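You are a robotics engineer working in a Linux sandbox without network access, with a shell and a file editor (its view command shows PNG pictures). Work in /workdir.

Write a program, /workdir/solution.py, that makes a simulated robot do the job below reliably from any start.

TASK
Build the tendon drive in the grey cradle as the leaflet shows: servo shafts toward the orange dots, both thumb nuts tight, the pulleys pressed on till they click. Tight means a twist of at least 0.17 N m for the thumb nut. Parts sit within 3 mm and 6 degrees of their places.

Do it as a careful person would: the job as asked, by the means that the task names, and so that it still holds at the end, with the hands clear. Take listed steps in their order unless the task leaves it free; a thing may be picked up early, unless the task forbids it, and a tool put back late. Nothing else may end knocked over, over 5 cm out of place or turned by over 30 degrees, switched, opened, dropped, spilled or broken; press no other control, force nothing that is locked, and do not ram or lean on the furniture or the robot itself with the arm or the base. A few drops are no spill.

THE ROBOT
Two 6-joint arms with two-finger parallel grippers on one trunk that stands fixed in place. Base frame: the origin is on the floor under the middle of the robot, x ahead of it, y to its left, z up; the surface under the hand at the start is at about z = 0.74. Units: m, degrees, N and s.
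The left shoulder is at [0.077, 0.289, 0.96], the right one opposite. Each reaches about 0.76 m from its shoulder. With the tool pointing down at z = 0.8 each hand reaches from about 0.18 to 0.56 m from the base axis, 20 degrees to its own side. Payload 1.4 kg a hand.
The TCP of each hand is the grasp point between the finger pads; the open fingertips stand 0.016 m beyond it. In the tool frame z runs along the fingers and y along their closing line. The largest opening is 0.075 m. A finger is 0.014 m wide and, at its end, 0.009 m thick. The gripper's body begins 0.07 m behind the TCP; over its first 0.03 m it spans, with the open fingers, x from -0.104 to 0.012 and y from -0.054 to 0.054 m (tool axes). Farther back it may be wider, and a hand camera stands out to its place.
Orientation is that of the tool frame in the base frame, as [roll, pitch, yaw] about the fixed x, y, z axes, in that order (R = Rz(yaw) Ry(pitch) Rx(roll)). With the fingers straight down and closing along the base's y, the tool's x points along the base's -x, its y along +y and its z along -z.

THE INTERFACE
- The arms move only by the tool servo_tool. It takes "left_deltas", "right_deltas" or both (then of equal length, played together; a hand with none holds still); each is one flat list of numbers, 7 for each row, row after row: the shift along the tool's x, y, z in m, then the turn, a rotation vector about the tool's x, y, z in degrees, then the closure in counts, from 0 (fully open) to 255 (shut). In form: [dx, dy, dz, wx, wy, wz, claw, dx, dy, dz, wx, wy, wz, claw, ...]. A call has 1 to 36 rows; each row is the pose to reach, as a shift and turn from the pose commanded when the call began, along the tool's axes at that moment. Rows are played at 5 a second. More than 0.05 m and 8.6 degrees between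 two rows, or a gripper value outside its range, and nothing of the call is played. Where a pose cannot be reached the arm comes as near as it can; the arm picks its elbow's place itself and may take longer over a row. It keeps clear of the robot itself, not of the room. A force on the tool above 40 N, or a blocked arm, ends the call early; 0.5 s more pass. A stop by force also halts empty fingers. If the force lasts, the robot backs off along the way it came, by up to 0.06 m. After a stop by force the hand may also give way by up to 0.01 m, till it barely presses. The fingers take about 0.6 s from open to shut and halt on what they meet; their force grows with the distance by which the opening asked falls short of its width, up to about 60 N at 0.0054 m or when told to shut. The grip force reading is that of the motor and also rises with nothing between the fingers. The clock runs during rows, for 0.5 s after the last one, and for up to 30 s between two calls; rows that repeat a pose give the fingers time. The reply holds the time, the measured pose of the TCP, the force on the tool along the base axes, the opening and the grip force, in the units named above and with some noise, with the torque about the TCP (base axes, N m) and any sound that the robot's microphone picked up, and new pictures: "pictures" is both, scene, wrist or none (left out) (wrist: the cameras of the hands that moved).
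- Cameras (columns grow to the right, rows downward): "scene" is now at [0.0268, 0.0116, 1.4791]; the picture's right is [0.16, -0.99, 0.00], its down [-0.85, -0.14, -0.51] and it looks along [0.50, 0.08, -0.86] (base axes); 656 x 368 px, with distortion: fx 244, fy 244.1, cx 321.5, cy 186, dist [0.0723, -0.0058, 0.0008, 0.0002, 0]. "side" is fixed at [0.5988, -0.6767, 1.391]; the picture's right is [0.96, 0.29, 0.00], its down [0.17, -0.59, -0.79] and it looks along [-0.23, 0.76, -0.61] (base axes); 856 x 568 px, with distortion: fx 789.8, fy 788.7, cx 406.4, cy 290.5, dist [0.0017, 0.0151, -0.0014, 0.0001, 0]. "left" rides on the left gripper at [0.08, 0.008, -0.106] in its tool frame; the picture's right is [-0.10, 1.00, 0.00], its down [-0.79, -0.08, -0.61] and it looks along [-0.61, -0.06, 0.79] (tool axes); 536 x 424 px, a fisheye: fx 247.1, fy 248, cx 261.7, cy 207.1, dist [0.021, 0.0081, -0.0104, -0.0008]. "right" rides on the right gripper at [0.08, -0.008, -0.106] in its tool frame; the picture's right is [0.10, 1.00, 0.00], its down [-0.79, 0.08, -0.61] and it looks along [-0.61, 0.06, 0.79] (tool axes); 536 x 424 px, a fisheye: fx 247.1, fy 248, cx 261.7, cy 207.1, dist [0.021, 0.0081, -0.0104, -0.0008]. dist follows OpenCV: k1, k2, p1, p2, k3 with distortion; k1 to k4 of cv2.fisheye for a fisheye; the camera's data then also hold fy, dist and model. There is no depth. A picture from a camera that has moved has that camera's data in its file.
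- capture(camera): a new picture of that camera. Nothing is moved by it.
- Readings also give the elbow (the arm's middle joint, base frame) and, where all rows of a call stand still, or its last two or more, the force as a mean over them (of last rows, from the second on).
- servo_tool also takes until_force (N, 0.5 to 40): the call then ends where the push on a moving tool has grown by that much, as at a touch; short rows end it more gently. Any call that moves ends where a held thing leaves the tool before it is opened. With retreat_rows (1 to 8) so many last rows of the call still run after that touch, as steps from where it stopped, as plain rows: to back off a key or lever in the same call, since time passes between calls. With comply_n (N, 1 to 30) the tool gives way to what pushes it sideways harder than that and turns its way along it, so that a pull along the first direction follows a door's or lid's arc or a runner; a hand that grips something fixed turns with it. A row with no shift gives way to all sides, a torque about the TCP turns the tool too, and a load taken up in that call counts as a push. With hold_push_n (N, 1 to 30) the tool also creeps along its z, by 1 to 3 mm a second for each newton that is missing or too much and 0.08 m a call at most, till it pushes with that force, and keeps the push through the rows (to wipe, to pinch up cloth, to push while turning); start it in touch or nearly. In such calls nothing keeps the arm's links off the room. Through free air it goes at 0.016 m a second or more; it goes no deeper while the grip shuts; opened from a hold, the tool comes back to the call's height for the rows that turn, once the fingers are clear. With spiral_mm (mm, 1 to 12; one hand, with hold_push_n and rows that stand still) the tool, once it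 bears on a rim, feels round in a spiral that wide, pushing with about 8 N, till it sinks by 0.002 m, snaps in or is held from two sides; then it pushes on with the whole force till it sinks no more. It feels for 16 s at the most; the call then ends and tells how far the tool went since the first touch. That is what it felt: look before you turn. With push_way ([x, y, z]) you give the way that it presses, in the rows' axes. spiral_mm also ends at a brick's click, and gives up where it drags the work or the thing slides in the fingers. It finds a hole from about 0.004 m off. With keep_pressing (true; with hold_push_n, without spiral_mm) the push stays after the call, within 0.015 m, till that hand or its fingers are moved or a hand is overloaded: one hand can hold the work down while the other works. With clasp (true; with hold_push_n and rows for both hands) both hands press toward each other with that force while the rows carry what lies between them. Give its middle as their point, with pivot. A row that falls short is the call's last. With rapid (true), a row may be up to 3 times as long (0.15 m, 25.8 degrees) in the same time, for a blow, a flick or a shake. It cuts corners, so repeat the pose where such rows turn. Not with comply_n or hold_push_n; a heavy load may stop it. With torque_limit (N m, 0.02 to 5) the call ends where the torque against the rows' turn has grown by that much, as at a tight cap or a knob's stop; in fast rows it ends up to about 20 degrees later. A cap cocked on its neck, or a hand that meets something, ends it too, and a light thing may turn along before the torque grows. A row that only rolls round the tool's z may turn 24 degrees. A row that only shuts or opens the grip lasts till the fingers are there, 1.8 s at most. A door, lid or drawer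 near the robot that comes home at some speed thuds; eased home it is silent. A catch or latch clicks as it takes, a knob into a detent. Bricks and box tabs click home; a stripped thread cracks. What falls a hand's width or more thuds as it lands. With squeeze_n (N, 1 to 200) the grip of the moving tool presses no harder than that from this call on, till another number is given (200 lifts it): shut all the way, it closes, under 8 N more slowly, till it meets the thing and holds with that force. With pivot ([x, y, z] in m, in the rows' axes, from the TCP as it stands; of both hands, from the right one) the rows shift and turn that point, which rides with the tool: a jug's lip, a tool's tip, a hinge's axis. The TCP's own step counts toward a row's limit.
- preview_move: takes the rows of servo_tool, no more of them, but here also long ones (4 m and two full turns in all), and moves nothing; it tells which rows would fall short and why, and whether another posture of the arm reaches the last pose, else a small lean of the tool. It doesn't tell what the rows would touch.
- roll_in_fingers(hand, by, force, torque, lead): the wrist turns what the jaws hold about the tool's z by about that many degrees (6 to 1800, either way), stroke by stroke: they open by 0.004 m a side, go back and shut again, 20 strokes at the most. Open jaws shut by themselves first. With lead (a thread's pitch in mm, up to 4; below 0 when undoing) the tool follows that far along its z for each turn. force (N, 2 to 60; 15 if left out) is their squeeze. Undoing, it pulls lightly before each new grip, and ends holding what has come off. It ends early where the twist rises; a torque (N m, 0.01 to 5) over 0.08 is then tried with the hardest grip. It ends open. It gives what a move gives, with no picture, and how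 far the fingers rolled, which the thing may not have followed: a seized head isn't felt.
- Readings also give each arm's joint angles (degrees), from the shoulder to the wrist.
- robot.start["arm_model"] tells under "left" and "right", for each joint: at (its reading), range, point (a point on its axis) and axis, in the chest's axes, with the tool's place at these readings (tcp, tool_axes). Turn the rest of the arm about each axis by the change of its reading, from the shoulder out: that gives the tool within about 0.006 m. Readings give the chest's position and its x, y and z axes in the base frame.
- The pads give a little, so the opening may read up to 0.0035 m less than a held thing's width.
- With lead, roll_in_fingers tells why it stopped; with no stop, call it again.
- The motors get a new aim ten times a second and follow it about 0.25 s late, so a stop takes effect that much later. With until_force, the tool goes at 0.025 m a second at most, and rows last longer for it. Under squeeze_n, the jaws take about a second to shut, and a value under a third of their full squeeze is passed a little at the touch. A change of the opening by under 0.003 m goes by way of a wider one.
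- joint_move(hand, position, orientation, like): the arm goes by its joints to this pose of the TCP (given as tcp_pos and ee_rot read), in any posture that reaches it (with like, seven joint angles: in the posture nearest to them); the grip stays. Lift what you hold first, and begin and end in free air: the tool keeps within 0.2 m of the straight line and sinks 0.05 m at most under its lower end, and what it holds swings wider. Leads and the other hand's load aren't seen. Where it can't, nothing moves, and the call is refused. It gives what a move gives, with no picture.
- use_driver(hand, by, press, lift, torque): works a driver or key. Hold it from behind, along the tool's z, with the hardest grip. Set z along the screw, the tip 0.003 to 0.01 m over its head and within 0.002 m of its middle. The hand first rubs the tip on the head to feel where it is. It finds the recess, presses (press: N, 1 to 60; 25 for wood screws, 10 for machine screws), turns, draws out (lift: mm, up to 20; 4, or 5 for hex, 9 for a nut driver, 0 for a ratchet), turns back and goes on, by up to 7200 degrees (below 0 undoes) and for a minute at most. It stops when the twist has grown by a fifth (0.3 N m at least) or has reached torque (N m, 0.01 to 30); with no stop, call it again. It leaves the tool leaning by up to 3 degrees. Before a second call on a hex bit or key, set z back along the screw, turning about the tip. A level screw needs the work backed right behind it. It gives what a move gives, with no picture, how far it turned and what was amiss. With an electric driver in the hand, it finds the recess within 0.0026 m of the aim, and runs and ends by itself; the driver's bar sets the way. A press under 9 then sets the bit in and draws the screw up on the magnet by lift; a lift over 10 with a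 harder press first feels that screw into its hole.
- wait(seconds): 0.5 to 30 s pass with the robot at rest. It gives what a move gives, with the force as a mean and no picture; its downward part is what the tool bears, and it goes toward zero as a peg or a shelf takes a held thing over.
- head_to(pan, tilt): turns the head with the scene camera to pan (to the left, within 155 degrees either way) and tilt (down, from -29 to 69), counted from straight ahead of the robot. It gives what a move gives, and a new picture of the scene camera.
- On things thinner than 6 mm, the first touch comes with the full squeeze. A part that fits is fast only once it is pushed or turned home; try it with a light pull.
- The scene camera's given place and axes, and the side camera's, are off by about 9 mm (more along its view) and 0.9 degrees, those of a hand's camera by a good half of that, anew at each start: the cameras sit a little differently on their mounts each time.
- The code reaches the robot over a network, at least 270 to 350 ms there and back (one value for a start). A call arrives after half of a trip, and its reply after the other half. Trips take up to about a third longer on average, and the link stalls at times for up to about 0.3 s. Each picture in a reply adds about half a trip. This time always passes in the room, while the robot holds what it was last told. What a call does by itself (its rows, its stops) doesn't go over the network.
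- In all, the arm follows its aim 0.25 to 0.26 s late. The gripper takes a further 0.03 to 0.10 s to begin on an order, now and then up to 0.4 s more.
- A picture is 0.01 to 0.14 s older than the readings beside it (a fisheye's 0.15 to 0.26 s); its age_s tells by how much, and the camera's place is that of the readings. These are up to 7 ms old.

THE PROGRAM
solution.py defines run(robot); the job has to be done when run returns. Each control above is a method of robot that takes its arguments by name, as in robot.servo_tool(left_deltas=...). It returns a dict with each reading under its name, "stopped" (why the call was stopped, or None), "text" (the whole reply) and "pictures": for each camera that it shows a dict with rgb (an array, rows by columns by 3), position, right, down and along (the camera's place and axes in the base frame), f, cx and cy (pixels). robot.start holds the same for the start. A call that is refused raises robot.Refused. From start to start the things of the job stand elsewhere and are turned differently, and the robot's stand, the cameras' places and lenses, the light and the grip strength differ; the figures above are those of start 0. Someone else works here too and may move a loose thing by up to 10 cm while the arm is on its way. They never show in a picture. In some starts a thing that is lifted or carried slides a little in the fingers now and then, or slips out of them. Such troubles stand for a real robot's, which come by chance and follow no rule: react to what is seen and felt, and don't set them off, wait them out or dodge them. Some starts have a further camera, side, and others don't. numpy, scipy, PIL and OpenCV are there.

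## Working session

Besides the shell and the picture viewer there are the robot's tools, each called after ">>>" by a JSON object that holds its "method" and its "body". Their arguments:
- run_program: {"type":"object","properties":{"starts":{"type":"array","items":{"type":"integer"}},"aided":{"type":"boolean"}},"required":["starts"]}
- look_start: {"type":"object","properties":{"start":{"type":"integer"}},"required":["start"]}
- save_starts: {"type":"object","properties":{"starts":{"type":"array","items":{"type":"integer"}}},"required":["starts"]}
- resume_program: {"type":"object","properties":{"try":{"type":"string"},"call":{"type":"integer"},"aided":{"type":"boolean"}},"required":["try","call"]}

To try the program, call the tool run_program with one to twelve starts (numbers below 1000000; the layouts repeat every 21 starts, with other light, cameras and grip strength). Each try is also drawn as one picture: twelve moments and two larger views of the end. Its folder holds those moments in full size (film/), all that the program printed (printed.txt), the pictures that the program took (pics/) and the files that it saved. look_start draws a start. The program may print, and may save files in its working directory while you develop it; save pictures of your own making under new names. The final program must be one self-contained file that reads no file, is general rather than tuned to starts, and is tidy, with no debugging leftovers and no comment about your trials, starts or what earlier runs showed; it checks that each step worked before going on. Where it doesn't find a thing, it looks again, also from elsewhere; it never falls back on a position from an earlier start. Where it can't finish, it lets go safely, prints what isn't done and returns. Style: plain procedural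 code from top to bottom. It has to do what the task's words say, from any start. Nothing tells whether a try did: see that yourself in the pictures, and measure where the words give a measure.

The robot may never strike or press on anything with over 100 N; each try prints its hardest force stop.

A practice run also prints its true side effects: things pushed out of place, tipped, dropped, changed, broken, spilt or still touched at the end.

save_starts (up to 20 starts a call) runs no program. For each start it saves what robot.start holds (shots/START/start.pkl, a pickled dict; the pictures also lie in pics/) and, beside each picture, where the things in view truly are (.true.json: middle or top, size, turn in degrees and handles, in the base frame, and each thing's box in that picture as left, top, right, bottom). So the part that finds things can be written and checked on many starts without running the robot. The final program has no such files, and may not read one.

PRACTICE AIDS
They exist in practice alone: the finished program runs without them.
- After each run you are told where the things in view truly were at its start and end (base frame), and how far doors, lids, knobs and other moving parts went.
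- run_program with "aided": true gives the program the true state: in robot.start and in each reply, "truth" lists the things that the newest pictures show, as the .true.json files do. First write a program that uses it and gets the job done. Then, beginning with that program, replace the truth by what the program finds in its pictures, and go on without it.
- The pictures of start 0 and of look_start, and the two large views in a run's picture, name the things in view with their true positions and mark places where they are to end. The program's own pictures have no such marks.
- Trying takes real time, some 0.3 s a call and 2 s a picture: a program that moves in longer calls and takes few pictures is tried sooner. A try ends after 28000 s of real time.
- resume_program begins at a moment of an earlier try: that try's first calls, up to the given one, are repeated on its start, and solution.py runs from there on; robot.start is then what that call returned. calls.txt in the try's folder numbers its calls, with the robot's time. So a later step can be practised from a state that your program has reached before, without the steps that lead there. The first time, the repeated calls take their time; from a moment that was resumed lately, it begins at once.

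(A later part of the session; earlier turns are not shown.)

```bash
cd /workdir; cat dev/src/6_survey*; cat dev/src/2_shapes*; cat dev/devtail.py
```

```text
# ---------------------------------------------------------------- getting one's bearings

OFFSET_SPREAD = np.array([1.0, 1.5, 1.5, 2.0, 1.5, 3.5])
GAZES = ((0, 56), (20, 50), (-20, 62), (0, 42))  # the head's pan and tilt
SURE = 0.55  # the share of its edges that a thing must show to be taken for real


def head_view(job, pan, tilt):
    """A picture from the head with both arms out of its way; once the cradle's place is known, the camera's is set by it."""
    make_way(job)
    view = view_of(job["robot"].head_to(pan=pan, tilt=tilt)["pictures"]["scene"])
    if job["built"]:
        cradle = job["built"][0]
        seen = locate(view, cradle, job["built"], 0.04, 4)
        view["pose"] = cradle["pose"] @ inv(seen["pose"]) @ view["pose"]
    return view


def ground_in(view, known):
    """The heights of what bounds the bare table: pale boards and walls are tall, other things low, the floor nothing."""
    paint = pixels_at(view["paint"], project(view, GRID))
    unknown = ~covered(view, known, GRID)
    rough = cv2.morphologyEx(((paint != WOOD) & unknown).astype(np.uint8), cv2.MORPH_OPEN, np.ones((21, 21), np.uint8)) > 0
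    floor = np.cumsum(~rough, 0) == 0
    pale = rough & (cv2.blur((rough & np.isin(paint, (WHITE, GREY))).astype(np.float32), (21, 21)) > 0.25)
    tall = np.minimum(3.5 * STEP * np.cumsum(pale, 0), 0.4) * pale
    return cv2.dilate(np.maximum(tall, np.where(floor, 1e-5, 0.04) * rough).astype(np.float32), np.ones((3, 5), np.uint8))


def solve_offsets(job, sights):
    """The joints' offsets and the cradle's place that agree best with how the hand cameras saw the cradle."""
    def cradle_at(guess):
        return frame([*guess[:2], TABLE], yawed(guess[2]))

    def misses(guess):
        rows = [guess[3:] / np.tile(OFFSET_SPREAD, 2), (guess[:3] - first) / [0.02, 0.02, 2]]
        for number, joints, seen in sights:
            arm = job["arms"][number]
            miss = inv(cradle_at(guess)) @ pose_at(arm["hand"], joints + guess[3:].reshape(2, 6)[number]) @ arm["mount"] @ seen
            rows += [miss[:3, 3] / 0.0008, np.degrees(rotvec(miss)) / 0.25]
        return np.concatenate(rows)

    first = job["first guess"]
    best = least_squares(misses, [*first, *np.zeros(12)], x_scale=[0.01, 0.01] + [1] * 13, loss="soft_l1", f_scale=2)
    job["built"][0]["pose"] = cradle_at(best.x)
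    for arm, offsets in zip(job["arms"], best.x[3:].reshape(2, 6)):
        arm["offsets"] = offsets
    note("  solved", mm(best.x[:2]), np.round(best.x[2:], 1), "worst", np.round(np.abs(best.fun[15:]).max(), 1))  # dev


def calibrate(job):
    """Finds the cradle, and lets each hand look at it from three sides."""
    job["built"] = []
    for gaze in GAZES:
        found = find(head_view(job, *gaze), "cradle", [], 1)
        if found and found[0]["share"] > 0.45:
            break
    else:
        raise Setback("the cradle was not found")
    job["built"], job["first guess"], sights = found, np.array([*found[0]["pose"][:2, 3], yaw_of(found[0]["pose"])]), []
    for number, arm in enumerate(job["arms"]):
        given, views = arm["mount"], []
        for share in (0.5, 0.0, 1.0, 0.25, 0.75):
            poses = viewpoints(job, arm, job["built"][0]["pose"][:3, 3] + 0.02 * UP, 0.11)
            if not poses or sum(sight[0] == number for sight in sights) == 3:
                break
            travel(arm, poses[round(share * (len(poses) - 1))])
            views.append(look(arm))
            arm["mount"] = find_mount(given, views)
            view = dict(views[-1], pose=tool_of(arm) @ arm["mount"])
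            seen = locate(view, job["built"][0], [], 0.07, 12, (20, 20, 20, 5, 5, 8))
            seen = fit([view], seen, [], seen["pose"], (20, 20, 20, 5, 5, 8))
            note(arm["hand"], "cradle", round(seen["share"], 2), mm(seen["pose"][:3, 3] - job["built"][0]["pose"][:3, 3]))  # dev
            show("cradle", view, [seen])  # dev
            if seen["share"] > SURE:
                sights.append((number, joints_for(arm["hand"], read_pose(arm["reply"], arm["hand"])), inv(view["pose"]) @ seen["pose"]))
                solve_offsets(job, sights)
        park(arm)
    job["arms"] = [arm for number, arm in enumerate(job["arms"]) if sum(sight[0] == number for sight in sights) > 1]
    if not job["arms"]:
        raise Setback("the hand cameras did not find the cradle")


def missing(job, kind):
    """The places for this kind of part that are still empty, by their numbers."""
    taken = [thing["place"] for thing in job["built"] if thing["kind"] == kind]
    return {number: place for number, place in enumerate(PLACES[kind]) if number not in taken}


def loose_of(job, kind):
    return [thing for thing in job["loose"] if thing["kind"] == kind]


def bare_table(job, kind):
    """Where a part may lie: on the table around the cradle, but not where a hand has looked for it in vain."""
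    bare = (job["ground"] == 0) & (np.linalg.norm(GRID - job["built"][0]["pose"][:3, 3], axis=-1) < 0.48)
    for point in job["in vain"][kind]:
        bare &= np.linalg.norm((GRID - point)[..., :2], axis=-1) > 0.015
    return bare


def survey(job, view):
    """Finds the loose parts in a picture from the head; what a hand has measured stays if the head agrees."""
    earlier, job["ground"] = job["loose"], 0 * job["ground"]
    loose = [thing for thing in loose_of(job, "rest") if thing.get("bare")]
    for kind in ("plate", "servo", "pulley", "nut"):
        for thing in find(view, kind, job["built"] + loose, len(missing(job, kind)), bare_table(job, kind)) if missing(job, kind) else ():
            same = [old for old in earlier if old["kind"] == kind and old.get("measured") and np.linalg.norm((middle_of(old) - middle_of(thing))[:2]) < 0.016]
            if same or thing["share"] > SURE:
                loose.append((same + [thing])[0])
        if kind == "plate":
            if not any(thing["kind"] == "rest" for thing in loose):
                loose += [thing_at("rest", raised(thing["pose"], -REST_HEIGHT)) for thing in loose]
            job["ground"] = ground_in(view, job["built"] + loose)
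    job["loose"] = loose
    note("survey", [(thing["kind"][:2], *mm(middle_of(thing)[:2], 0), round(thing.get("share", 0), 2)) for thing in loose])  # dev
    show("survey", view, job["built"] + loose)  # dev


def sweep(job, kind, point):
    """Looks for a part around a point with a hand's camera."""
    arm = min(job["arms"], key=lambda arm: np.linalg.norm(shoulder_of(arm["hand"]) - point))
    view = look_at(job, point, arm, frame(turn=tool_turn(0, 0)))
    others, near = job["built"] + job["loose"], np.linalg.norm(GRID - point, axis=-1) < 0.15
    for pose in likely_places(view, kind, others, 2, bare_table(job, kind) & near) if view else ():
        found = identify(view, thing_at(kind, pose), others, kind in job["drops"])
        note("  sweep", mm(point[:2], 0), round(found["share"], 2), mm(middle_of(found)[:2], 0), found["fall"])  # dev
        show("sweep", view, [found], others)  # dev
        if found["share"] > SURE:
            job["loose"].append(dict(found, measured=True))
            return


def seek(job, kind):
    """The loose parts of a kind. While some are not accounted for, the head looks from other angles, and then
    the hands look where one was dropped, where the head saw something like one, and all round the cradle."""
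    for gaze in GAZES:
        view = head_view(job, *gaze)
        survey(job, view)
        if len(loose_of(job, kind)) == len(missing(job, kind)):
            return loose_of(job, kind)
    points = [job["drops"][kind]] if kind in job["drops"] else []
    points += [pose[:3, 3] for pose in likely_places(view, kind, job["built"] + job["loose"], 2, bare_table(job, kind))]
    points += [carry(job["built"][0]["pose"], [x, y, 0]) for x in (0.08, -0.08, 0.22) for y in (0, 0.2, -0.2)]
    for point in points:
        if len(loose_of(job, kind)) < len(missing(job, kind)):
            sweep(job, kind, point)
    if not loose_of(job, kind):
        job["in vain"][kind] = []
        raise Setback(f"no {kind} was found")
    return loose_of(job, kind)

# ---------------------------------------------------------------- the things' shapes

WOOD, GREY, ORANGE, WHITE, BLACK, BRASS, STEEL = range(7)
TINTS = np.array([[[165, 120, 70], [165, 120, 70]], [[50, 53, 53], [113, 118, 116]], [[95, 35, 8], [205, 105, 42]],
                  [[120, 115, 100], [220, 220, 212]], [[28, 26, 23], [42, 42, 41]], [[110, 65, 12], [200, 175, 75]],
                  [[130, 130, 128], [190, 190, 188]]], float)  # for each paint: upright faces, level faces


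def box(x, y, z, paint=BLACK, holes=(), corner=0.0):
    """A box between the given bounds; edges are left out within `corner` of its upright edges."""
    return {"lo": np.array([min(x), min(y), z[0]]) / 1e3, "hi": np.array([max(x), max(y), z[1]]) / 1e3,
            "round": False, "paint": paint, "holes": holes, "corner": corner / 1e3}


def rod(x, y, radius, z, paint=BLACK, holes=()):
    return dict(box((x - radius, x + radius), (y - radius, y + radius), z, paint, holes), round=True)


POCKETS = ((1, -38), (-1, 0), (1, 38))  # for each pocket: the end that has the dots, and its place along the cradle
STUDS = (-85, 85)
SHAPES = {
    "cradle": [box((-45.7, 45.7), (-99.6, 99.6), (1.1, 6.1), GREY),
               box((-30.9, 30.9), (-59.7, 59.7), (6.1, 23.8), GREY, [box((-20.8, 20.8), (y - 10.7, y + 10.7), (6, 40)) for _, y in POCKETS], 3),
               *[box((-20.8, 20.8), (y - 10.7, y + 10.7), (6, 6.5)) for _, y in POCKETS],
               *[box((-11.7, 11.7), (99.6 * end, 121.8 * end), (0.8, 4.2), GREY) for end in (-1, 1)],
               *[rod(0, y, 7.7, (6.1, 42), GREY) for y in STUDS], *[rod(0, y, 2.2, (42, 59.3), STEEL) for y in STUDS],
               *[rod(38.4 * end, y, 5.6, (6.1, 6.4), ORANGE) for end, y in POCKETS],
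               *[rod(26.3 * end, y, 3.05, (23.8, 24.1), ORANGE) for end, y in POCKETS]],
    "servo": [box((-19.5, 19.5), (-9.7, 9.7), (1.2, 37.2)), box((-27, 27), (-9.1, 9.1), (27.8, 29.7)),
              rod(10, 0, 5.8, (37.2, 43)), rod(10, 0, 2.4, (43, 49.4), BRASS)],
    "plate": [box((-23.4, 23.4), (-98.3, 98.3), (0.5, 5), WHITE,
                  [rod(10 * end, y, 7, (-1, 9)) for end, y in POCKETS] + [rod(0, y, 2.95, (-1, 9)) for y in STUDS], 7)],
    "rest": [box((-29.7, 29.7), (57.6 * end, 66.5 * end), (1.1, 14.2)) for end in (-1, 1)],
    "nut": [rod(0, 0, 12.2, (3.3, 13.3), BRASS, [rod(0, 0, 3, (-1, 20))])],
    "pulley": [rod(0, 0, 14.05, (1.4, 14.05), ORANGE), rod(0, 0, 2.9, (13.9, 14.1), STEEL)],
}
ROUND, SMALL = ("nut", "pulley"), ("nut", "pulley", "servo")
REST_HEIGHT = 0.0145
PLACES = {  # where the parts belong, in the cradle's frame and in the leaflet's order
    "servo": [frame([0, y / 1e3, 0.006], yawed(90 - 90 * end)) for end, y in POCKETS],
    "plate": [frame([0, 0, 0.0428])],
    "nut": [frame([0, y / 1e3, 0.0475]) for y in STUDS],
    "pulley": [frame([0.01 * end, y / 1e3, 0.049]) for end, y in POCKETS]}


UPRIGHT = (0, 0, 0)
FALLS = {"servo": [(0, 75, 0), (0, -75, 0), (90, 0, 0), (-90, 0, 0), (0, -156, 0)],  # how a fallen part can lie, as rotation vectors
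         "nut": [(0, 90, 0), (0, 180, 0)], "pulley": [(0, 90, 0), (0, 180, 0)]}


def thing_at(kind, pose, fall=UPRIGHT):
    return {"kind": kind, "pose": pose, "fall": fall}


def without(things, thing):
    return [other for other in things if other is not thing]


def span(shape, eye, rays):
    """Where the rays enter and leave a shape, and the axes of the faces that they cross there."""
    a, b = (shape["lo"] - eye) / rays, (shape["hi"] - eye) / rays
    near, far = np.minimum(a, b), np.maximum(a, b)
    if shape["round"]:
        off = eye[:2] - (shape["lo"][:2] + shape["hi"][:2]) / 2
        flat, toward = (rays[:, :2] ** 2).sum(1), rays[:, :2] @ off
        square = toward ** 2 - flat * (off @ off - (shape["hi"][0] - shape["lo"][0]) ** 2 / 4)
        root = np.sqrt(np.maximum(square, 0))
        near[:, :2] = ((-toward - root) / flat)[:, None]
        far[:, :2] = np.where(square > 0, (root - toward) / flat, -1.0)[:, None]
    return near.max(1), far.min(1), near.argmax(1), far.argmin(1)


BOUNDS = {kind: {"lo": np.min([shape["lo"] for shape in shapes], 0), "hi": np.max([shape["hi"] for shape in shapes], 0), "round": False}
          for kind, shapes in SHAPES.items()}


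def middle_of(thing):
    bounds = BOUNDS[thing["kind"]]
    return carry(thing["pose"], (bounds["lo"] + bounds["hi"]) / 2)


def points_of(thing):
    return carry(thing["pose"], outline(SHAPES[thing["kind"]], np.ones(3), 0.004)[0])


def lying(kind, fall):
    """The pose of a part that has fallen over and rests at the origin."""
    thing = thing_at(kind, frame(turn=rot(np.radians(fall))))
    return frame(-np.array([*middle_of(thing)[:2], points_of(thing)[:, 2].min()]) * any(fall)) @ thing["pose"]


def cast(things, eye, rays):
    """The depth and the tint's number of what each ray meets first; the table lies behind all."""
    depth, tint = np.full(len(rays), 9.0), np.full(len(rays), 2 * WOOD)
    for thing in things:
        pose = thing["pose"]
        origin, ways = (eye - pose[:3, 3]) @ pose[:3, :3], rays @ pose[:3, :3] + 1e-12
        enter, leave, _, _ = span(BOUNDS[thing["kind"]], origin, ways)
        some = np.flatnonzero((enter < leave) & (leave > 0))
        for shape in SHAPES[thing["kind"]] if len(some) else ():
            enter, leave, axis, _ = span(shape, origin, ways[some])
            for hole in shape["holes"]:
                begin, end, _, wall = span(hole, origin, ways[some])
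                through = (begin <= enter) & (enter < end)
                enter, axis = np.where(through, end, enter), np.where(through, wall, axis)
            hit = (enter < leave) & (enter > 0) & (enter < depth[some])
            depth[some[hit]], tint[some[hit]] = enter[hit], 2 * shape["paint"] + (axis[hit] == np.abs(pose[2, :3]).argmax())
    return depth, tint


def outline(shapes, eye, step):
    """Points on the shapes' edges and on their outlines as seen from eye, with the edges' directions."""
    points, ways, lines = [], [], []
    for solid in shapes:
        for shape in (solid, *solid["holes"]):
            lo, hi = shape["lo"], shape["hi"]
            levels = max(lo[2], solid["lo"][2]), min(hi[2], solid["hi"][2])
            if shape["round"]:
                middle, radius = (lo + hi) / 2, (hi[0] - lo[0]) / 2
                angles = np.linspace(0, 2 * np.pi, max(10, int(2 * np.pi * radius / step)), endpoint=False)
                for z in levels if levels[1] - levels[0] > 0.0006 else levels[1:]:
                    points.append(np.column_stack([middle[0] + radius * np.cos(angles), middle[1] + radius * np.sin(angles), 0 * angles + z]))
                    ways.append(np.column_stack([-np.sin(angles), np.cos(angles), 0 * angles]))
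                off = eye[:2] - middle[:2]
                spread = np.arccos(min(1.0, radius / (np.linalg.norm(off) + 1e-9)))
                posts = [middle[:2] + radius * np.array([np.cos(a), np.sin(a)]) for a in np.arctan2(off[1], off[0]) + np.array([-spread, spread])]
            else:
                posts = [(lo[0], lo[1]), (hi[0], lo[1]), (hi[0], hi[1]), (lo[0], hi[1])]
                lines += [((*posts[k - 1], z), (*posts[k], z), shape["corner"] + 0.0005) for z in levels for k in range(4)]
            if shape is solid and shape["corner"] < 0.001:
                lines += [((*post, levels[0]), (*post, levels[1]), 0.0003) for post in posts]
    for begin, end, margin in lines:
        way = np.subtract(end, begin)
        length = np.linalg.norm(way)
        count = int((length - 2 * margin) / step)
        if count > 0:
            points.append(begin + (margin + (np.arange(count)[:, None] + 0.5) / count * (length - 2 * margin)) * way / length)
            ways.append(np.tile(way / length, (count, 1)))
    return np.vstack(points), np.vstack(ways)



# ================================================================ development only
import pickle, time, traceback
DEV = {"calls": 0, "shown": 0, "time": 0.0, "log": [], "notes": open("notes.txt", "w")}
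np.set_printoptions(suppress=True, linewidth=200, legacy="1.25")


def mm(value, digits=1):
    return np.round(np.asarray(value) * 1e3, digits)


def note(*words):
    print("%d %.0fs" % (DEV["calls"], DEV["time"]), *words, file=DEV["notes"], flush=True)


def sound(arm):
    return [line for line in arm["reply"]["text"].split("\n") if not any(line.startswith(key) for key in ("time_s", "left_", "right_", "chest", "head"))]


CP = {0:(.436,0),1:(.486,.05),2:(.436,0),3:(.486,0),4:(.486,.05),5:(.436,0),6:(.385,.15),7:(.436,0),8:(.536,0),9:(.486,.05),10:(.436,.15),11:(.486,.15),12:(.486,0),13:(.385,.05),14:(.486,0),15:(.436,.05),16:(.486,0),17:(.436,.10),18:(.385,.10),19:(.385,.05),20:(.436,.10)}
TRUE_NAMES = {"servo": ("servo", 0.025), "plate": ("clamp plate", 0.0025), "nut": ("thumb nut", 0.0065), "pulley": ("tendon pulley", 0.007)}


def truth_miss(arm, thing):
    truth, job = arm["reply"].get("truth"), DEV.get("job")
    if not truth or not job:
        return ""
    cradle = job["built"][0]["pose"]
    if "CP" not in DEV:
        DEV["CP"] = min(CP.values(), key=lambda p: np.linalg.norm(cradle[:2, 3] - p))
    name, height = TRUE_NAMES[thing["kind"]]
    mine = carry(frame([*DEV["CP"], 0.74]) @ inv(cradle) @ thing["pose"], [0, 0, height])
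    near = [t for t in truth if t["name"] == name]
    if not near:
        return "no truth"
    t = min(near, key=lambda t: np.linalg.norm(mine - t["centre"]))
    return "ERR %s true %s tilt %s" % (mm(mine - t["centre"]), mm(np.subtract(t["centre"], [*DEV["CP"], 0.74 + height]), 1), t["tilt"])


def true_yaw(arm, axis, new=True):
    if "truth" not in arm["robot"].start:
        return 0
    if new:
        look(arm)
    return ([round(t["yaw"]) for t in arm["reply"].get("truth", []) if t["name"] == "thumb nut" and abs(t["centre"][1] - axis[1]) < 0.03 and t["centre"][2] > 0.78] + [None])[0]


def tell(move):
    g = move["thing"]["pose"] @ move["approach"]
    more = "/%.0f/r%.0f/s%.0f" % (carry(move["grasp"], PADS)[1] * 1e3, np.degrees(np.arcsin(g[2, 1])), apart(move["grasp"], move["approach"])[1]) if move["thing"]["kind"] == "plate" else "e" * bool(move["width"] > 0.05)
    note("MOVE", move["thing"]["kind"] + (str(move["thing"]["fall"]).replace(" ", "") if any(move["thing"]["fall"]) else ""), mm(move["thing"]["pose"][:2, 3], 0), round(yaw_of(move["thing"]["pose"])), move["arm"]["hand"], "tilt", "%.0f%s" % (np.degrees(np.arcsin(-g[2, 0])), more),
         "width", mm(move["width"]), "->", move["place"], mm(move["goal"][:2, 3], 0), round(yaw_of(move["goal"])), "cost", round(move["cost"], 1))


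def show(tag, view, things, others=()):
    scale = 2
    image = cv2.resize((255 * (np.clip(view["rgb"] * 0.85, 0, 255) / 255) ** 0.7).astype(np.uint8), None, fx=scale, fy=scale, interpolation=cv2.INTER_CUBIC)
    for thing in things:
        own, _, _, weight = edges_of(view, thing, list(things) + list(others), 3.0)
        for (u, v), w in zip((project(view, carry(thing["pose"], own)) + 0.5) * scale - 0.5, weight):
            cv2.circle(image, (int(u * 16), int(v * 16)), 10, (0, 255, 0) if w > 0.9 else (0, 160, 255), -1, cv2.LINE_AA, 4)
    name = "v%03d_%s" % (DEV["calls"], tag)
    cv2.imwrite(name + ".jpg", image[..., ::-1], [cv2.IMWRITE_JPEG_QUALITY, 88])
    slim = {key: value for key, value in view.items() if key in ("pose", "lens", "gap")}
    DEV["log"].append({"show": name, "view": slim, "picture": DEV["picture"], "things": pickle.loads(pickle.dumps(list(things))), "others": pickle.loads(pickle.dumps(list(others))),
                       "arms": {arm["hand"]: pickle.loads(pickle.dumps({key: arm[key] for key in ("mount", "offsets", "trim", "load")})) for arm in DEV.get("arms", ())}})


def checkpoint(job, move, tag):
    note("CHECKPOINT", tag)
    DEV["job"] = job
    robot = job["robot"]
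    for holder in (job, *job["arms"]):
        holder["robot"] = None
    for arm in job["arms"]:
        arm["reply"] = dict(arm["reply"], pictures={})
    pickle.dump((job, move), open("state%03d.pkl" % DEV["calls"], "wb"))
    for holder in (job, *job["arms"]):
        holder["robot"] = robot


def restore(robot, name):
    job, move = pickle.loads(name) if isinstance(name, bytes) else pickle.load(open(name, "rb"))
    for holder in (job, *job["arms"]):
        holder["robot"] = robot
    DEV["arms"], DEV["job"] = job["arms"], job
    return job, move


class Logged:
    def __init__(self, robot):
        self.robot, self.start, self.Refused = robot, robot.start, robot.Refused

    def __getattr__(self, name):
        def call(**words):
            reply = getattr(self.robot, name)(**words)
            DEV["calls"] += 1
            DEV["time"] = reply.get("time_s", DEV["time"])
            for camera, picture in reply.get("pictures", {}).items():
                DEV["picture"] = dict(picture, rgb=cv2.imencode(".png", picture["rgb"])[1])
            DEV["log"].append({"call": DEV["calls"], "name": name, "words": words, "reply": dict(reply, pictures={})})
            return reply
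        return call


real_run, real_new_arm = run, new_arm


def new_arm(robot, hand):
    arm = real_new_arm(robot, hand)
    DEV.setdefault("arms", []).append(arm)
    return arm


def run(robot):
    began = time.time()
    try:
        real_run(Logged(robot))
    except Exception:
        note(traceback.format_exc())
        print(traceback.format_exc().splitlines()[-1][:150])
    finally:
        pickle.dump(DEV["log"], open("log.pkl", "wb"))
        print("calls", DEV["calls"], "sim", DEV["time"], "real", round(time.time() - began), "cpu", round(time.process_time()))
```

```bash
cd /workdir; cat dev/src/1_geometry*; cat dev/src/3_vision*; cat dev/x8.py; cat tmp/t38.py
```

```text
"""Builds the tendon drive in its cradle: three servos, the clamp plate, two thumb nuts, three pulleys.

The head camera finds the parts. The hand cameras measure them by fitting their shapes to the edges in the
picture, and the same fits of the cradle tell how far the arms' joints lie from their readings.
Lengths are in m and angles in degrees; shapes are given in mm.
"""
import functools
import itertools

import cv2
import numpy as np
from scipy.optimize import least_squares
from scipy.spatial.transform import Rotation

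TABLE = 0.74
UP = np.array([0.0, 0.0, 1.0])
SIDE = {"left": 1.0, "right": -1.0}


# ---------------------------------------------------------------- poses and the arms' geometry

def rot(vector):
    return cv2.Rodrigues(np.asarray(vector, float))[0]


def rotvec(pose):
    return Rotation.from_matrix(pose[..., :3, :3]).as_rotvec()


def frame(position=(0, 0, 0), turn=np.eye(3)):
    pose = np.eye(4)
    pose[:3, :3] = turn
    pose[:3, 3] = position
    return pose


def inv(pose):
    return np.linalg.inv(pose)


def carry(pose, points):
    return np.asarray(points) @ pose[:3, :3].T + pose[:3, 3]


def yawed(degrees):
    return rot(UP * np.radians(degrees))


def yaw_of(pose):
    return np.degrees(np.arctan2(pose[1, 0], pose[0, 0]))


def raised(pose, height):
    return frame(UP * height) @ pose


def spun(pose, point, degrees):
    """The pose turned about the upright line through a point."""
    return frame(point, yawed(degrees)) @ frame(-np.asarray(point)) @ pose


def apart(one, other):
    """The distance and the angle between two poses."""
    return np.linalg.norm(one[:3, 3] - other[:3, 3]), np.degrees(np.linalg.norm(rotvec(inv(one) @ other)))


def between(one, other, share):
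    return frame(one[:3, 3] + share * (other - one)[:3, 3], one[:3, :3] @ rot(share * rotvec(inv(one) @ other)))


def tool_turn(heading, tilt, roll=0.0):
    """Fingers down, the camera behind them as seen along heading, the tips leaning ahead by tilt."""
    return yawed(heading) @ rot([np.radians(roll), 0, 0]) @ rot([0, -np.radians(tilt), 0]) @ np.diag([-1.0, 1.0, -1.0])


def shoulder_of(hand):
    return np.array([0.06, 0.3 * SIDE[hand], 0.96])


UPPER_ARM, FOREARM, ELBOW_STRAIGHT = 0.264, 0.25224, 13.76
LOW = np.array([-100.0, -85.0, ELBOW_STRAIGHT + 7, -85.0, 12.0, -115.0])
HIGH = np.array([100.0, 115.0, 165.0, 85.5, 168.0, 115.0])


def joints_for(hand, pose):
    """The six joint angles for a tool pose, or for a stack of them; out of reach, the elbow comes out straight."""
    side, x, z = SIDE[hand], pose[..., :3, 0], pose[..., :3, 2]
    wrist = pose[..., :3, 3] - 0.044 * x - 0.1663 * z - shoulder_of(hand)
    swing = np.arctan2(wrist[..., 1], wrist[..., 0])
    out = np.stack([np.cos(swing), np.sin(swing), 0 * swing], -1)
    across = np.cross(UP, out)
    ahead = np.cross(z, across)
    ahead /= np.linalg.norm(ahead, axis=-1, keepdims=True) + 1e-12
    bend = wrist - 0.074 * np.cross(across, ahead)
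    far, high = (bend * out).sum(-1) - 0.02, bend[..., 2]
    elbow = np.arccos(np.clip((far ** 2 + high ** 2 - UPPER_ARM ** 2 - FOREARM ** 2) / (2 * UPPER_ARM * FOREARM), -1, 1))
    shoulder = np.arctan2(far, high) - np.arctan2(FOREARM * np.sin(elbow), UPPER_ARM + FOREARM * np.cos(elbow))
    elbow = elbow + np.radians(ELBOW_STRAIGHT)
    pitch = np.arctan2(-ahead[..., 2], (ahead * out).sum(-1)) - shoulder - elbow + np.pi
    lean = np.pi / 2 + side * np.arcsin(np.clip((z * across).sum(-1), -1, 1))
    roll = side * np.arctan2((np.cross(ahead, x) * z).sum(-1), -(ahead * x).sum(-1))
    return np.degrees(np.stack([-side * swing, shoulder, elbow, pitch, lean, roll], -1))


def pose_at(hand, joints):
    side = SIDE[hand]
    swing, shoulder, elbow, pitch, lean, roll = np.radians(joints)
    out = np.array([np.cos(swing), -side * np.sin(swing), 0.0])
    across = np.array([-out[1], out[0], 0.0])
    fore, level = shoulder + elbow - np.radians(ELBOW_STRAIGHT), shoulder + elbow + pitch - np.pi
    bend = 0.02 * out + UPPER_ARM * (np.sin(shoulder) * out + np.cos(shoulder) * UP) + FOREARM * (np.sin(fore) * out + np.cos(fore) * UP)
    ahead, down = np.cos(level) * out - np.sin(level) * UP, -np.sin(level) * out - np.cos(level) * UP
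    z = np.sin(lean) * down - side * np.cos(lean) * across
    x = side * np.sin(roll) * np.cross(z, ahead) - np.cos(roll) * ahead
    return frame(shoulder_of(hand) + bend + 0.074 * down + 0.044 * x + 0.1663 * z, np.column_stack([x, np.cross(z, x), z]))


# ---------------------------------------------------------------- pictures

FINGER_OUTLINE = np.array([[8.7, 20.8, -49.8], [8.2, 15.2, -35], [8.2, 9, -20.1], [7.5, 6.6, -12.2], [7.8, 4, 1.7], [7.6, 2, 13.7], [6, 1, 16],
                           [5.2, -0.1, 15.4], [-3.7, -0.2, 14.9], [-15.3, -0.5, 0.7], [-31.6, 0.4, -18.7], [-48.4, 1.6, -36.5]]) / 1e3


def contrast_table():
    """For each pair of tints, the mix of red, green and blue that rises by one from the first to the second and heeds shade
    little. A fourth number lets any change of colour count at the top of brass, which mirrors what is over it."""
    tints = TINTS.reshape(-1, 3)
    table = np.zeros((len(tints), len(tints), 4))
    for (a, one), (b, other) in itertools.product(enumerate(tints), repeat=2):
        if np.linalg.norm(other - one) > 50:
            mix = np.linalg.solve(300 * np.eye(3) + 0.06 * (np.outer(one, one) + np.outer(other, other)), other - one)
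            table[a, b] = *mix / (mix @ (other - one)), 0.007 * (2 * BRASS + 1 in (a, b))
    return table


CONTRAST = contrast_table()


def view_of(picture):
    """A picture with its colours balanced on the wood of the table, each pixel's paint, the lens and the camera's pose."""
    rgb = picture["rgb"].astype(np.float32)
    red, green, blue = rgb.transpose(2, 0, 1)
    wood = (red > 1.15 * green) & (red < 1.75 * green) & (green > 1.2 * blue) & (red > 70)
    if wood.sum() > 500:
        rgb *= TINTS[WOOD, 1] / np.median(rgb[wood], 0)
    red, green, blue = cv2.GaussianBlur(rgb, (0, 0), 0.7).transpose(2, 0, 1)
    total = red + green + blue + 15
    warm, ruddy = (red - blue) / total, (red + blue - 2 * green) / total
    paint = np.select([(warm > 0.3) & (ruddy > np.interp(total, (230, 370), (0.09, 0.0))),
                       (warm > 0.07) & (ruddy < -0.08) | (warm > 0.34) & (total > 100) & (total < 300),
                       total < 190, (warm < 0.13) & (total > 500), warm < 0.13], [ORANGE, BRASS, BLACK, WHITE, GREY], WOOD)
    clear = np.zeros(paint.shape, np.uint8)
    clear[4:-4, 4:-4] = 1
    if picture["model"] == "fisheye":
        rows, columns = np.indices(paint.shape)
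        clear[np.hypot(columns - picture["cx"], rows - picture["cy"]) > 1.04 * picture["f"]] = 0
    axes = Rotation.from_matrix(np.column_stack([picture["right"], picture["down"], picture["along"]])).as_matrix()
    return {"rgb": rgb, "paint": paint.astype(np.uint8), "clear": clear, "pose": frame(picture["position"], axes),
            "lens": {key: picture[key] for key in ("f", "fy", "cx", "cy", "dist", "model")}}


def project(view, points):
    """The pixels of points."""
    lens, k = view["lens"], view["lens"]["dist"]
    x, y, z = np.moveaxis((points - view["pose"][:3, 3]) @ view["pose"][:3, :3], -1, 0)
    if lens["model"] == "fisheye":
        off = np.hypot(x, y) + 1e-12
        angle = np.arctan2(off, z)
        square = np.minimum(angle * angle, 1.7)
        scale = angle * (1 + square * (k[0] + square * (k[1] + square * (k[2] + square * k[3])))) / off
        u, v = x * scale, y * scale
    else:
        x, y = x / np.maximum(z, 0.01), y / np.maximum(z, 0.01)
        square = np.minimum(x * x + y * y, 4.0)
        scale = 1 + square * (k[0] + square * (k[1] + square * k[4]))
        u = x * scale + 2 * k[2] * x * y + k[3] * (square + 2 * x * x)
        v = y * scale + k[2] * (square + 2 * y * y) + 2 * k[3] * x * y
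    return np.stack([lens["f"] * u + lens["cx"], lens["fy"] * v + lens["cy"]], -1)


def pixels_at(image, spots):
    """What an image holds at the nearest pixels; zero outside it."""
    column, row = np.moveaxis(np.rint(spots).astype(int), -1, 0)
    inside = (row >= 0) & (row < image.shape[0]) & (column >= 0) & (column < image.shape[1])
    return image[row * inside, column * inside] * inside


def hide_fingers(view, mount, gap):
    """Marks the pixels that the camera's own gripper covers."""
    one = np.vstack([[[9, 28, -62], [9, 27, -52]], FINGER_OUTLINE * 1e3]) / 1e3 + [0, gap / 2, 0]
    rim = project(dict(view, pose=mount), np.vstack([one, one[::-1] * [1, -1, 1]]))
    rows = view["clear"].shape[0]
    cover = cv2.fillPoly(np.zeros_like(view["clear"]), [np.rint(np.vstack([rim, [rim[-1, 0], rows], [rim[0, 0], rows]])).astype(np.int32)], 1)
    view["clear"] = view["clear"] * (1 - cv2.dilate(cover, np.ones((7, 7), np.uint8)))


# ---------------------------------------------------------------- fitting shapes to a picture

def edges_of(view, thing, others, pixels=3.0):
    """The edges of a thing that the camera should see: their points on the thing, normals in the picture, colour mixes and weights."""
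    eye, pose, f = view["pose"][:3, 3], thing["pose"], view["lens"]["f"]
    own_eye = carry(inv(pose), eye)
    own, ways = outline(SHAPES[thing["kind"]], own_eye, pixels * np.linalg.norm(own_eye) / f)
    keep = pixels_at(view["clear"], project(view, carry(pose, own))) > 0
    own, points, ways = own[keep], carry(pose, own[keep]), ways[keep] @ pose[:3, :3].T
    spot, reach = project(view, points), np.linalg.norm(points - eye, axis=1)
    rays = (points - eye) / reach[:, None]
    aside = np.cross(rays, ways)
    slant = np.linalg.norm(aside, axis=1)
    aside /= slant[:, None] + 1e-9
    along = project(view, points + 1e-4 * ways) - spot
    normal = along[:, ::-1] * [1, -1] / (np.linalg.norm(along, axis=1)[:, None] + 1e-12)
    normal *= np.sign(((project(view, points + 1e-4 * aside) - spot) * normal).sum(1))[:, None]
    fan = np.concatenate([rays + aside * k / f for k in (0, -0.4, 0.4, -2.5, 2.5)])
    depth, tint = (found.reshape(5, -1) for found in cast([thing] + without(others, thing), eye, fan))
    mix = CONTRAST[tint[1], tint[2]]
    weight = np.where((tint[1] == tint[3]) & (tint[2] == tint[4]), 1.0, 0.3) * np.where(tint[1] // 2 == tint[2] // 2, 0.6, 1.0)
    keep = (depth[0] > reach - 0.0006) & (slant > 0.25) & (depth[1:3].min(0) < reach + 0.004) & mix.any(1)
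    return own[keep], normal[keep], mix[keep], weight[keep]


def find_edges(view, spot, normal, mix, radius):
    """How far along its normal each edge really lies, in pixels, and how clear it is there, from 0 to 1."""
    steps = np.arange(-radius - 1.5, radius + 1.6, 0.5)
    profile = 0
    for slide in (-1.0, 0.0, 1.0):
        at = (spot + slide * normal[:, ::-1] * [1, -1])[:, None] + steps[:, None] * normal[:, None]
        profile = profile + cv2.remap(view["rgb"], at.astype(np.float32), None, cv2.INTER_LINEAR, borderMode=cv2.BORDER_REPLICATE) / 3
    change = (profile[:, 4:] + profile[:, 3:-1] - profile[:, 1:-3] - profile[:, :-4]) / 2
    rise = np.maximum(np.einsum("nkc,nc->nk", change, mix[:, :3]), np.linalg.norm(change, axis=2) * mix[:, 3:])
    left, middle, right, steps = rise[:, :-2], rise[:, 1:-1], rise[:, 2:], steps[3:-3]
    peaks = np.where((middle >= left) & (middle > right) & (middle > 0), middle, 0)
    best = np.arange(len(spot)), (np.minimum(peaks, 0.5) * np.exp(-0.8 * (steps / radius) ** 2)).argmax(1)
    between_steps = np.clip((right[best] - left[best]) / (2 * middle[best] - left[best] - right[best] + 1e-9), -1, 1)
    return steps[best[1]] + 0.25 * between_steps, np.clip(peaks[best] / 0.22, 0, 1) ** 2


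def slopes(view, points, normal, about):
    """How each edge moves along its normal in the picture as its point is shifted along and turned round the axes of a frame."""
    spot = project(view, points)
    pull = np.column_stack([((project(view, points + 1e-5 * axis) - spot) * normal).sum(1) / 1e-5 for axis in about[:3, :3].T])
    return np.hstack([pull, np.cross(carry(inv(about), points), pull)])


def fit(views, thing, others, about, spread, radii=(5, 3, 2, 2)):
    """Moves a thing till its edges lie on those in the pictures. It is expected to stay within `spread` (three shifts
    in mm, three turns) along the axes of the frame `about`. Gives the thing as found, with the share of edges met."""
    stiffness = np.diag(1 / np.concatenate([np.array(spread[:3]) / 1e3, np.radians(spread[3:])]) ** 2)
    step, found, others = np.zeros(6), dict(thing, share=0.0), without(others, thing)
    for radius in radii:
        rows = []
        for view in views:
            own, normal, mix, weight = edges_of(view, found, others)
            points = carry(found["pose"], own)
            if len(points) >= 6:
                slope, sight = slopes(view, points, normal, about), (points.mean(0) - view["pose"][:3, 3]) @ about[:3, :3]
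                if thing["kind"] in SMALL:  # its size in the picture doesn't tell how far off it is
                    slope[:, :3] -= np.outer(slope[:, :3] @ sight, sight) / (sight @ sight)
                rows.append((*find_edges(view, project(view, points), normal, mix, radius), weight, slope))
        if not rows:
            return dict(thing, share=0.0)
        (off, clarity, weight, slope), change = map(np.concatenate, zip(*rows)), np.zeros(6)
        for _ in range(5):
            trust = min(2, 50 * len(rows) / weight.sum()) * weight * clarity / (1 + (3 * (off - slope @ change) / radius) ** 2)
            change = np.linalg.solve(slope.T @ (slope * trust[:, None]) + stiffness, slope.T @ (trust * off) - stiffness @ step)
        step = step + change
        found = dict(thing, pose=about @ frame(step[:3], rot(step[3:])) @ inv(about) @ thing["pose"],
                     share=(weight * clarity * (np.abs(off - slope @ change) < 1.0)).sum() / weight.sum())
    return found


def search(view, thing, others, reach, yaws, blur):
    """Slides and turns a thing about the table; gives the pose where its edges answer the picture best."""
    if blur not in view:
        view[blur] = np.gradient(cv2.GaussianBlur(view["rgb"], (0, 0), blur), axis=(1, 0))
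    step = blur * np.linalg.norm(thing["pose"][:3, 3] - view["pose"][:3, 3]) / view["lens"]["f"]
    steps = np.arange(-int(reach / step), int(reach / step) + 1) * step
    shifts = np.array([(x, y, 0) for x in steps for y in steps if np.hypot(x, y) <= reach])
    others, best = without(others, thing), (-9.0, thing["pose"])
    for yaw in yaws:
        pose = spun(thing["pose"], middle_of(thing), yaw)
        own, normal, mix, weight = edges_of(view, dict(thing, pose=pose), others, 2 * blur)
        if len(own) > 3:
            at = project(view, carry(pose, own)[:, None] + shifts).astype(np.float32)
            rise = sum(np.einsum("nkc,nc->nk", cv2.remap(slope, at, None, cv2.INTER_LINEAR), mix[:, :3] * normal[:, [k]]) for k, slope in enumerate(view[blur]))
            score = weight @ np.clip(2.5 * blur * rise, -0.1, 0.6) / weight.sum()
            if score.max() > best[0]:
                best = score.max(), frame(shifts[score.argmax()]) @ pose
    return best[1]


def find_mount(mount, views):
    """Where a hand's camera sits on its tool, from the outline of the fingers in its pictures."""
    counts = np.maximum(2, np.linalg.norm(np.diff(FINGER_OUTLINE, axis=0), axis=1) // 0.0015).astype(int)
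    ways = np.repeat(np.diff(FINGER_OUTLINE, axis=0), counts, 0)
    outer = np.repeat(FINGER_OUTLINE[:-1], counts, 0) + ways * np.concatenate([(np.arange(n) + 0.5) / n for n in counts])[:, None]
    stiffness, step = np.diag(1 / np.array([0.003, 0.003, 0.005, 0.005, 0.005, 0.005]) ** 2), np.zeros(6)
    for radius in (25, 20, 12, 8, 5, 4, 3, 2, 2):
        matrix, pull = stiffness.copy(), -stiffness @ step
        for view, side in itertools.product(views, (-1, 1)):
            view = dict(view, pose=mount @ frame(step[:3], rot(step[3:])))
            points = (outer + [0, view["gap"] / 2, 0]) * [1, side, 1]
            spot = project(view, points)
            along = project(view, points + 1e-3 * ways * [1, side, 1]) - spot
            normal = along[:, ::-1] * [-side, side] / np.linalg.norm(along, axis=1)[:, None]
            off, clarity = find_edges(view, spot, normal, np.tile(CONTRAST[2 * BLACK, 2 * WOOD], (len(spot), 1)), radius)
            slope, trust = -slopes(view, points, normal, view["pose"]), 0.3 * clarity / (1 + (3 * off / radius) ** 2)
            matrix += slope.T @ (slope * trust[:, None])
            pull += slope.T @ (trust * off)
        step = step + np.linalg.solve(matrix, pull)
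    return mount @ frame(step[:3], rot(step[3:]))


# ---------------------------------------------------------------- finding things

STEP = 0.004
GRID = np.stack(np.meshgrid(np.arange(0.16, 0.92, STEP), np.arange(-0.6, 0.64, STEP), [TABLE], indexing="ij"), -1)[:, :, 0]
LOOKS = {  # paints, half the footprint along x and y, the height at which it is taken, the height of the foot, headings to try
    "cradle": ((GREY, BLACK), (0.045, 0.1), 0.012, 0.0, 12), "plate": ((WHITE,), (0.023, 0.098), 0.019, REST_HEIGHT, 18),
    "servo": ((BLACK, GREY), (0.022, 0.014), 0.022, 0.0, 6), "nut": ((BRASS, WHITE), (0.012, 0.012), 0.009, 0.0, 1),
    "pulley": ((ORANGE,), (0.013, 0.013), 0.009, 0.0, 1)}
ON_TABLE = (25, 25, 0.05, 0.01, 0.01, 15)
ON_TABLE_NEARBY = (15, 15, 1.2, 0.01, 0.01, 10)


def covered(view, things, points):
    """Whether one of the things lies in the line of sight to each point."""
    rays = points.reshape(-1, 3) - view["pose"][:3, 3]
    return (cast(things, view["pose"][:3, 3], rays)[0] < 9).reshape(points.shape[:-1])


def likely_places(view, kind, known, count, bare):
    """Poses on the table where a patch of the kind's paint and size lies on bare wood."""
    paints, half, height, foot, headings = LOOKS[kind]
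    points = GRID + UP * height
    spots = project(view, points)
    clear = (pixels_at(view["clear"], spots) > 0) & ~covered(view, known, points)
    paint = pixels_at(view["paint"], spots)
    own, foreign = (np.isin(paint, paints) & clear).astype(np.float32), ((paint != WOOD) & clear).astype(np.float32)
    radius = int((np.hypot(*half) + 0.04) / STEP)
    window = np.moveaxis(np.mgrid[-radius:radius + 1, -radius:radius + 1], 0, -1) * STEP
    yaws, answers = np.arange(headings) * 180 / headings, []
    for yaw in yaws:
        beyond = (np.abs(window @ yawed(yaw)[:2, :2]) - half).max(-1)
        inside, around = (beyond < 0).astype(np.float32), ((beyond > 0.01) & (beyond < 0.03)).astype(np.float32)
        seen = cv2.filter2D(clear.astype(np.float32), -1, around) + 0.1 * around.sum()
        answers.append(cv2.filter2D(own, -1, inside / inside.sum()) - 1.2 * cv2.filter2D(foreign, -1, around) / seen)
    answer, poses = np.max(answers, 0) * bare, []
    while len(poses) < count and answer.max() > 0.15:
        cell = np.unravel_index(answer.argmax(), answer.shape)
        poses.append(frame(GRID[cell] + UP * foot, yawed(yaws[np.argmax([each[cell] for each in answers])])))
        answer[np.linalg.norm(GRID - GRID[cell], axis=-1) < 1.3 * max(half)] = 0
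    return poses


def faces_forward(view, thing):
    """Tells a thing from its half turn by the shaft, the holes or the dots; above zero if it lies as given."""
    marks, mix = {"servo": ([[10, 0, z] for z in (46, 48, 49.4)], (0.5, 0.5, -1)),
                  "plate": ([[10 * end, y, 4.5] for end, y in POCKETS], (0, 0, -1)),
                  "cradle": ([[38.4 * end, y, 6] for end, y in POCKETS] + [[26.3 * end, y, 24] for end, y in POCKETS], (1, 0, -1))}[thing["kind"]]
    spots = project(view, carry(thing["pose"], np.array([marks, np.multiply(marks, [-1, -1, 1])]) / 1e3))
    level = cv2.remap(view["rgb"], spots.astype(np.float32), None, cv2.INTER_LINEAR) @ mix
    return ((level[0] - level[1]) * pixels_at(view["clear"], spots).min(0)).mean()


def locate(view, thing, others, reach, turn, spread=ON_TABLE):
    """Looks for a thing within reach and turn of its pose. Gives it as found, with the share of its edges that were met."""
    size = np.linalg.norm(BOUNDS[thing["kind"]]["hi"][:2])
    pixel = np.linalg.norm(thing["pose"][:3, 3] - view["pose"][:3, 3]) / view["lens"]["f"]
    blur = 1.0 if pixel > 0.002 else 2.0 if size < 0.05 else 3.0
    steps = 0 if thing["kind"] in ROUND and abs(thing["pose"][2, 2]) > 0.9 else int(np.ceil(turn / min(12, np.degrees(3 * blur * pixel / size))))
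    others = without(others, thing)
    found = dict(thing, pose=search(view, thing, others, reach, np.linspace(-turn, turn, 2 * steps + 1) * (steps > 0), blur))
    return fit([view], found, others, frame(middle_of(found)), spread, (4 * blur, 3 * blur, 2 * blur, 3, 2, 2))


def recognize(view, thing, others, reach, spread):
    """Like locate, for a thing of which it isn't known which end is which."""
    found = locate(view, thing, others, reach, 90 if thing["kind"] == "servo" else 10, spread)
    if thing["kind"] not in ROUND and faces_forward(view, found) < 0:
        found["pose"] = found["pose"] @ frame(turn=yawed(180))
    return locate(view, found, without(others, thing), 0.0, 0, spread)


def identify(view, thing, others, dropped):
    """Recognizes a loose part from nearby. If it doesn't look upright, or may have been dropped, all ways to lie are tried."""
    kind, others = thing["kind"], without(others, thing)
    spot = frame([*middle_of(thing)[:2], TABLE], yawed(yaw_of(thing["pose"])))
    tries = [recognize(view, thing_at(kind, spot) if any(thing["fall"]) else thing, others, 0.02, ON_TABLE_NEARBY)]
    if dropped or tries[0]["share"] < 0.7:
        tries += [locate(view, thing_at(kind, spot @ lying(kind, fall), fall), others, 0.035, 180) for fall in FALLS.get(kind, ())]
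        tries += [recognize(view, thing_at(kind, raised(spot, height)), others, 0.025, (15, 15, 8, 5, 5, 10))
                  for height in (0, REST_HEIGHT) if kind == "plate"]
    note("    lies", [round(each["share"], 2) for each in tries])  # dev
    found = max(tries, key=lambda each: each["share"] + 0.05 * (each is tries[0]))
    if not any(found["fall"]) and found["pose"][2, 2] > np.cos(np.radians(2)):
        foot = TABLE + REST_HEIGHT * (kind == "plate" and found["pose"][2, 3] > TABLE + REST_HEIGHT / 2)
        found["pose"] = frame([*found["pose"][:2, 3], foot], yawed(yaw_of(found["pose"])))
    return found


def find(view, kind, known, count, bare=1.0):
    """The things of a kind that the head's picture shows on the bare table besides the known ones, the clearest first."""
    found = [recognize(view, thing_at(kind, pose), known, 0.016, ON_TABLE) for pose in likely_places(view, kind, known, count + 2, bare)]
    kept = []
    for thing in sorted(found, key=lambda thing: -thing["share"]):
        if all(apart(thing["pose"], other["pose"])[0] > 0.018 for other in kept):
            kept.append(thing)
    return kept[:count]
def run(robot):
    job, move = restore(robot, "/workdir/runs/024_start29/state118.pkl")
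    for arm in job["arms"]:
        arm["failed"] = []
    arm = job["arms"][0]
    make_way(job, arm)
    arm["opening"], arm["trim"] = 0.036, np.eye(4)
    for tilt, x in ((45, 0.69), (50, 0.71), (56, 0.73), (60, 0.74), (64, 0.75), (45, 0.69)):
        at = lambda low: frame([0, 0, TABLE]) @ grasp_at(-4, tilt, (x, 0.26), low)
        first = max(0.006, (tilt - 46) / 450)
        travel(arm, at(0.07))
        steer(arm, at(first))
        out = []
        for low in np.arange(first, -0.014, -0.003):
            go(arm, at(low))
            tool = tool_of(arm)
            tips = gripper_at(tool, 0.036)[GRIPPER[:, 2] > 0, 2].min() - TABLE
            out.append((round(low * 1e3), round(tips * 1e3, 1), round(clearance_at(arm, tool) * 1e3, 1), round(np.degrees(np.arcsin(-tool[2, 0])), 1), arm["reply"]["left_wrist_force"][2], arm["reply"]["left_torque"][1]))
            if arm["reply"]["left_wrist_force"][2] > 7:
                break
        note(tilt, np.round(joints_for("left", tool)), out)
        show("low", look(arm), [], [])
        rise(arm, 0.05)
    make_way(job)
import sys;sys.path.insert(0,'/workdir/dev')
from lib import *
job,move=pickle.load(open(sorted(glob.glob('/workdir/runs/026_start50/state*.pkl'))[-2],'rb'))
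print([ (a['hand'],np.round(a['offsets'],1)) for a in job['arms']])
print([(t['kind'],mm(t['pose'][:3,3],0),round(yaw_of(t['pose']))) for t in job['loose']])
th=loose_of(job,'nut')[0];arm=job['arms'][0]
rel=reliefs_of(job['ground'],job['built']+without(job['loose'],th))
for tilt,low in ((50,3),(53,1),(55,1),(56,2),(57,5),(58,8)):
    for short in (0,4,7,10,12):
        p=th['pose']@frame(turn=yawed(-15))@grasp_at(0,tilt,(-short/1e3,0),low/1e3)
        pts=gripper_at(p,0.038)
        print(tilt,low,short,np.round(joints_for('left',p)-arm['offsets']),np.round(joints_for('left',raised(p,HOVER))-arm['offsets'])[2],mm(pts[:,2].min()-TABLE),costs_at(arm,p[None],0.038,rel))
```

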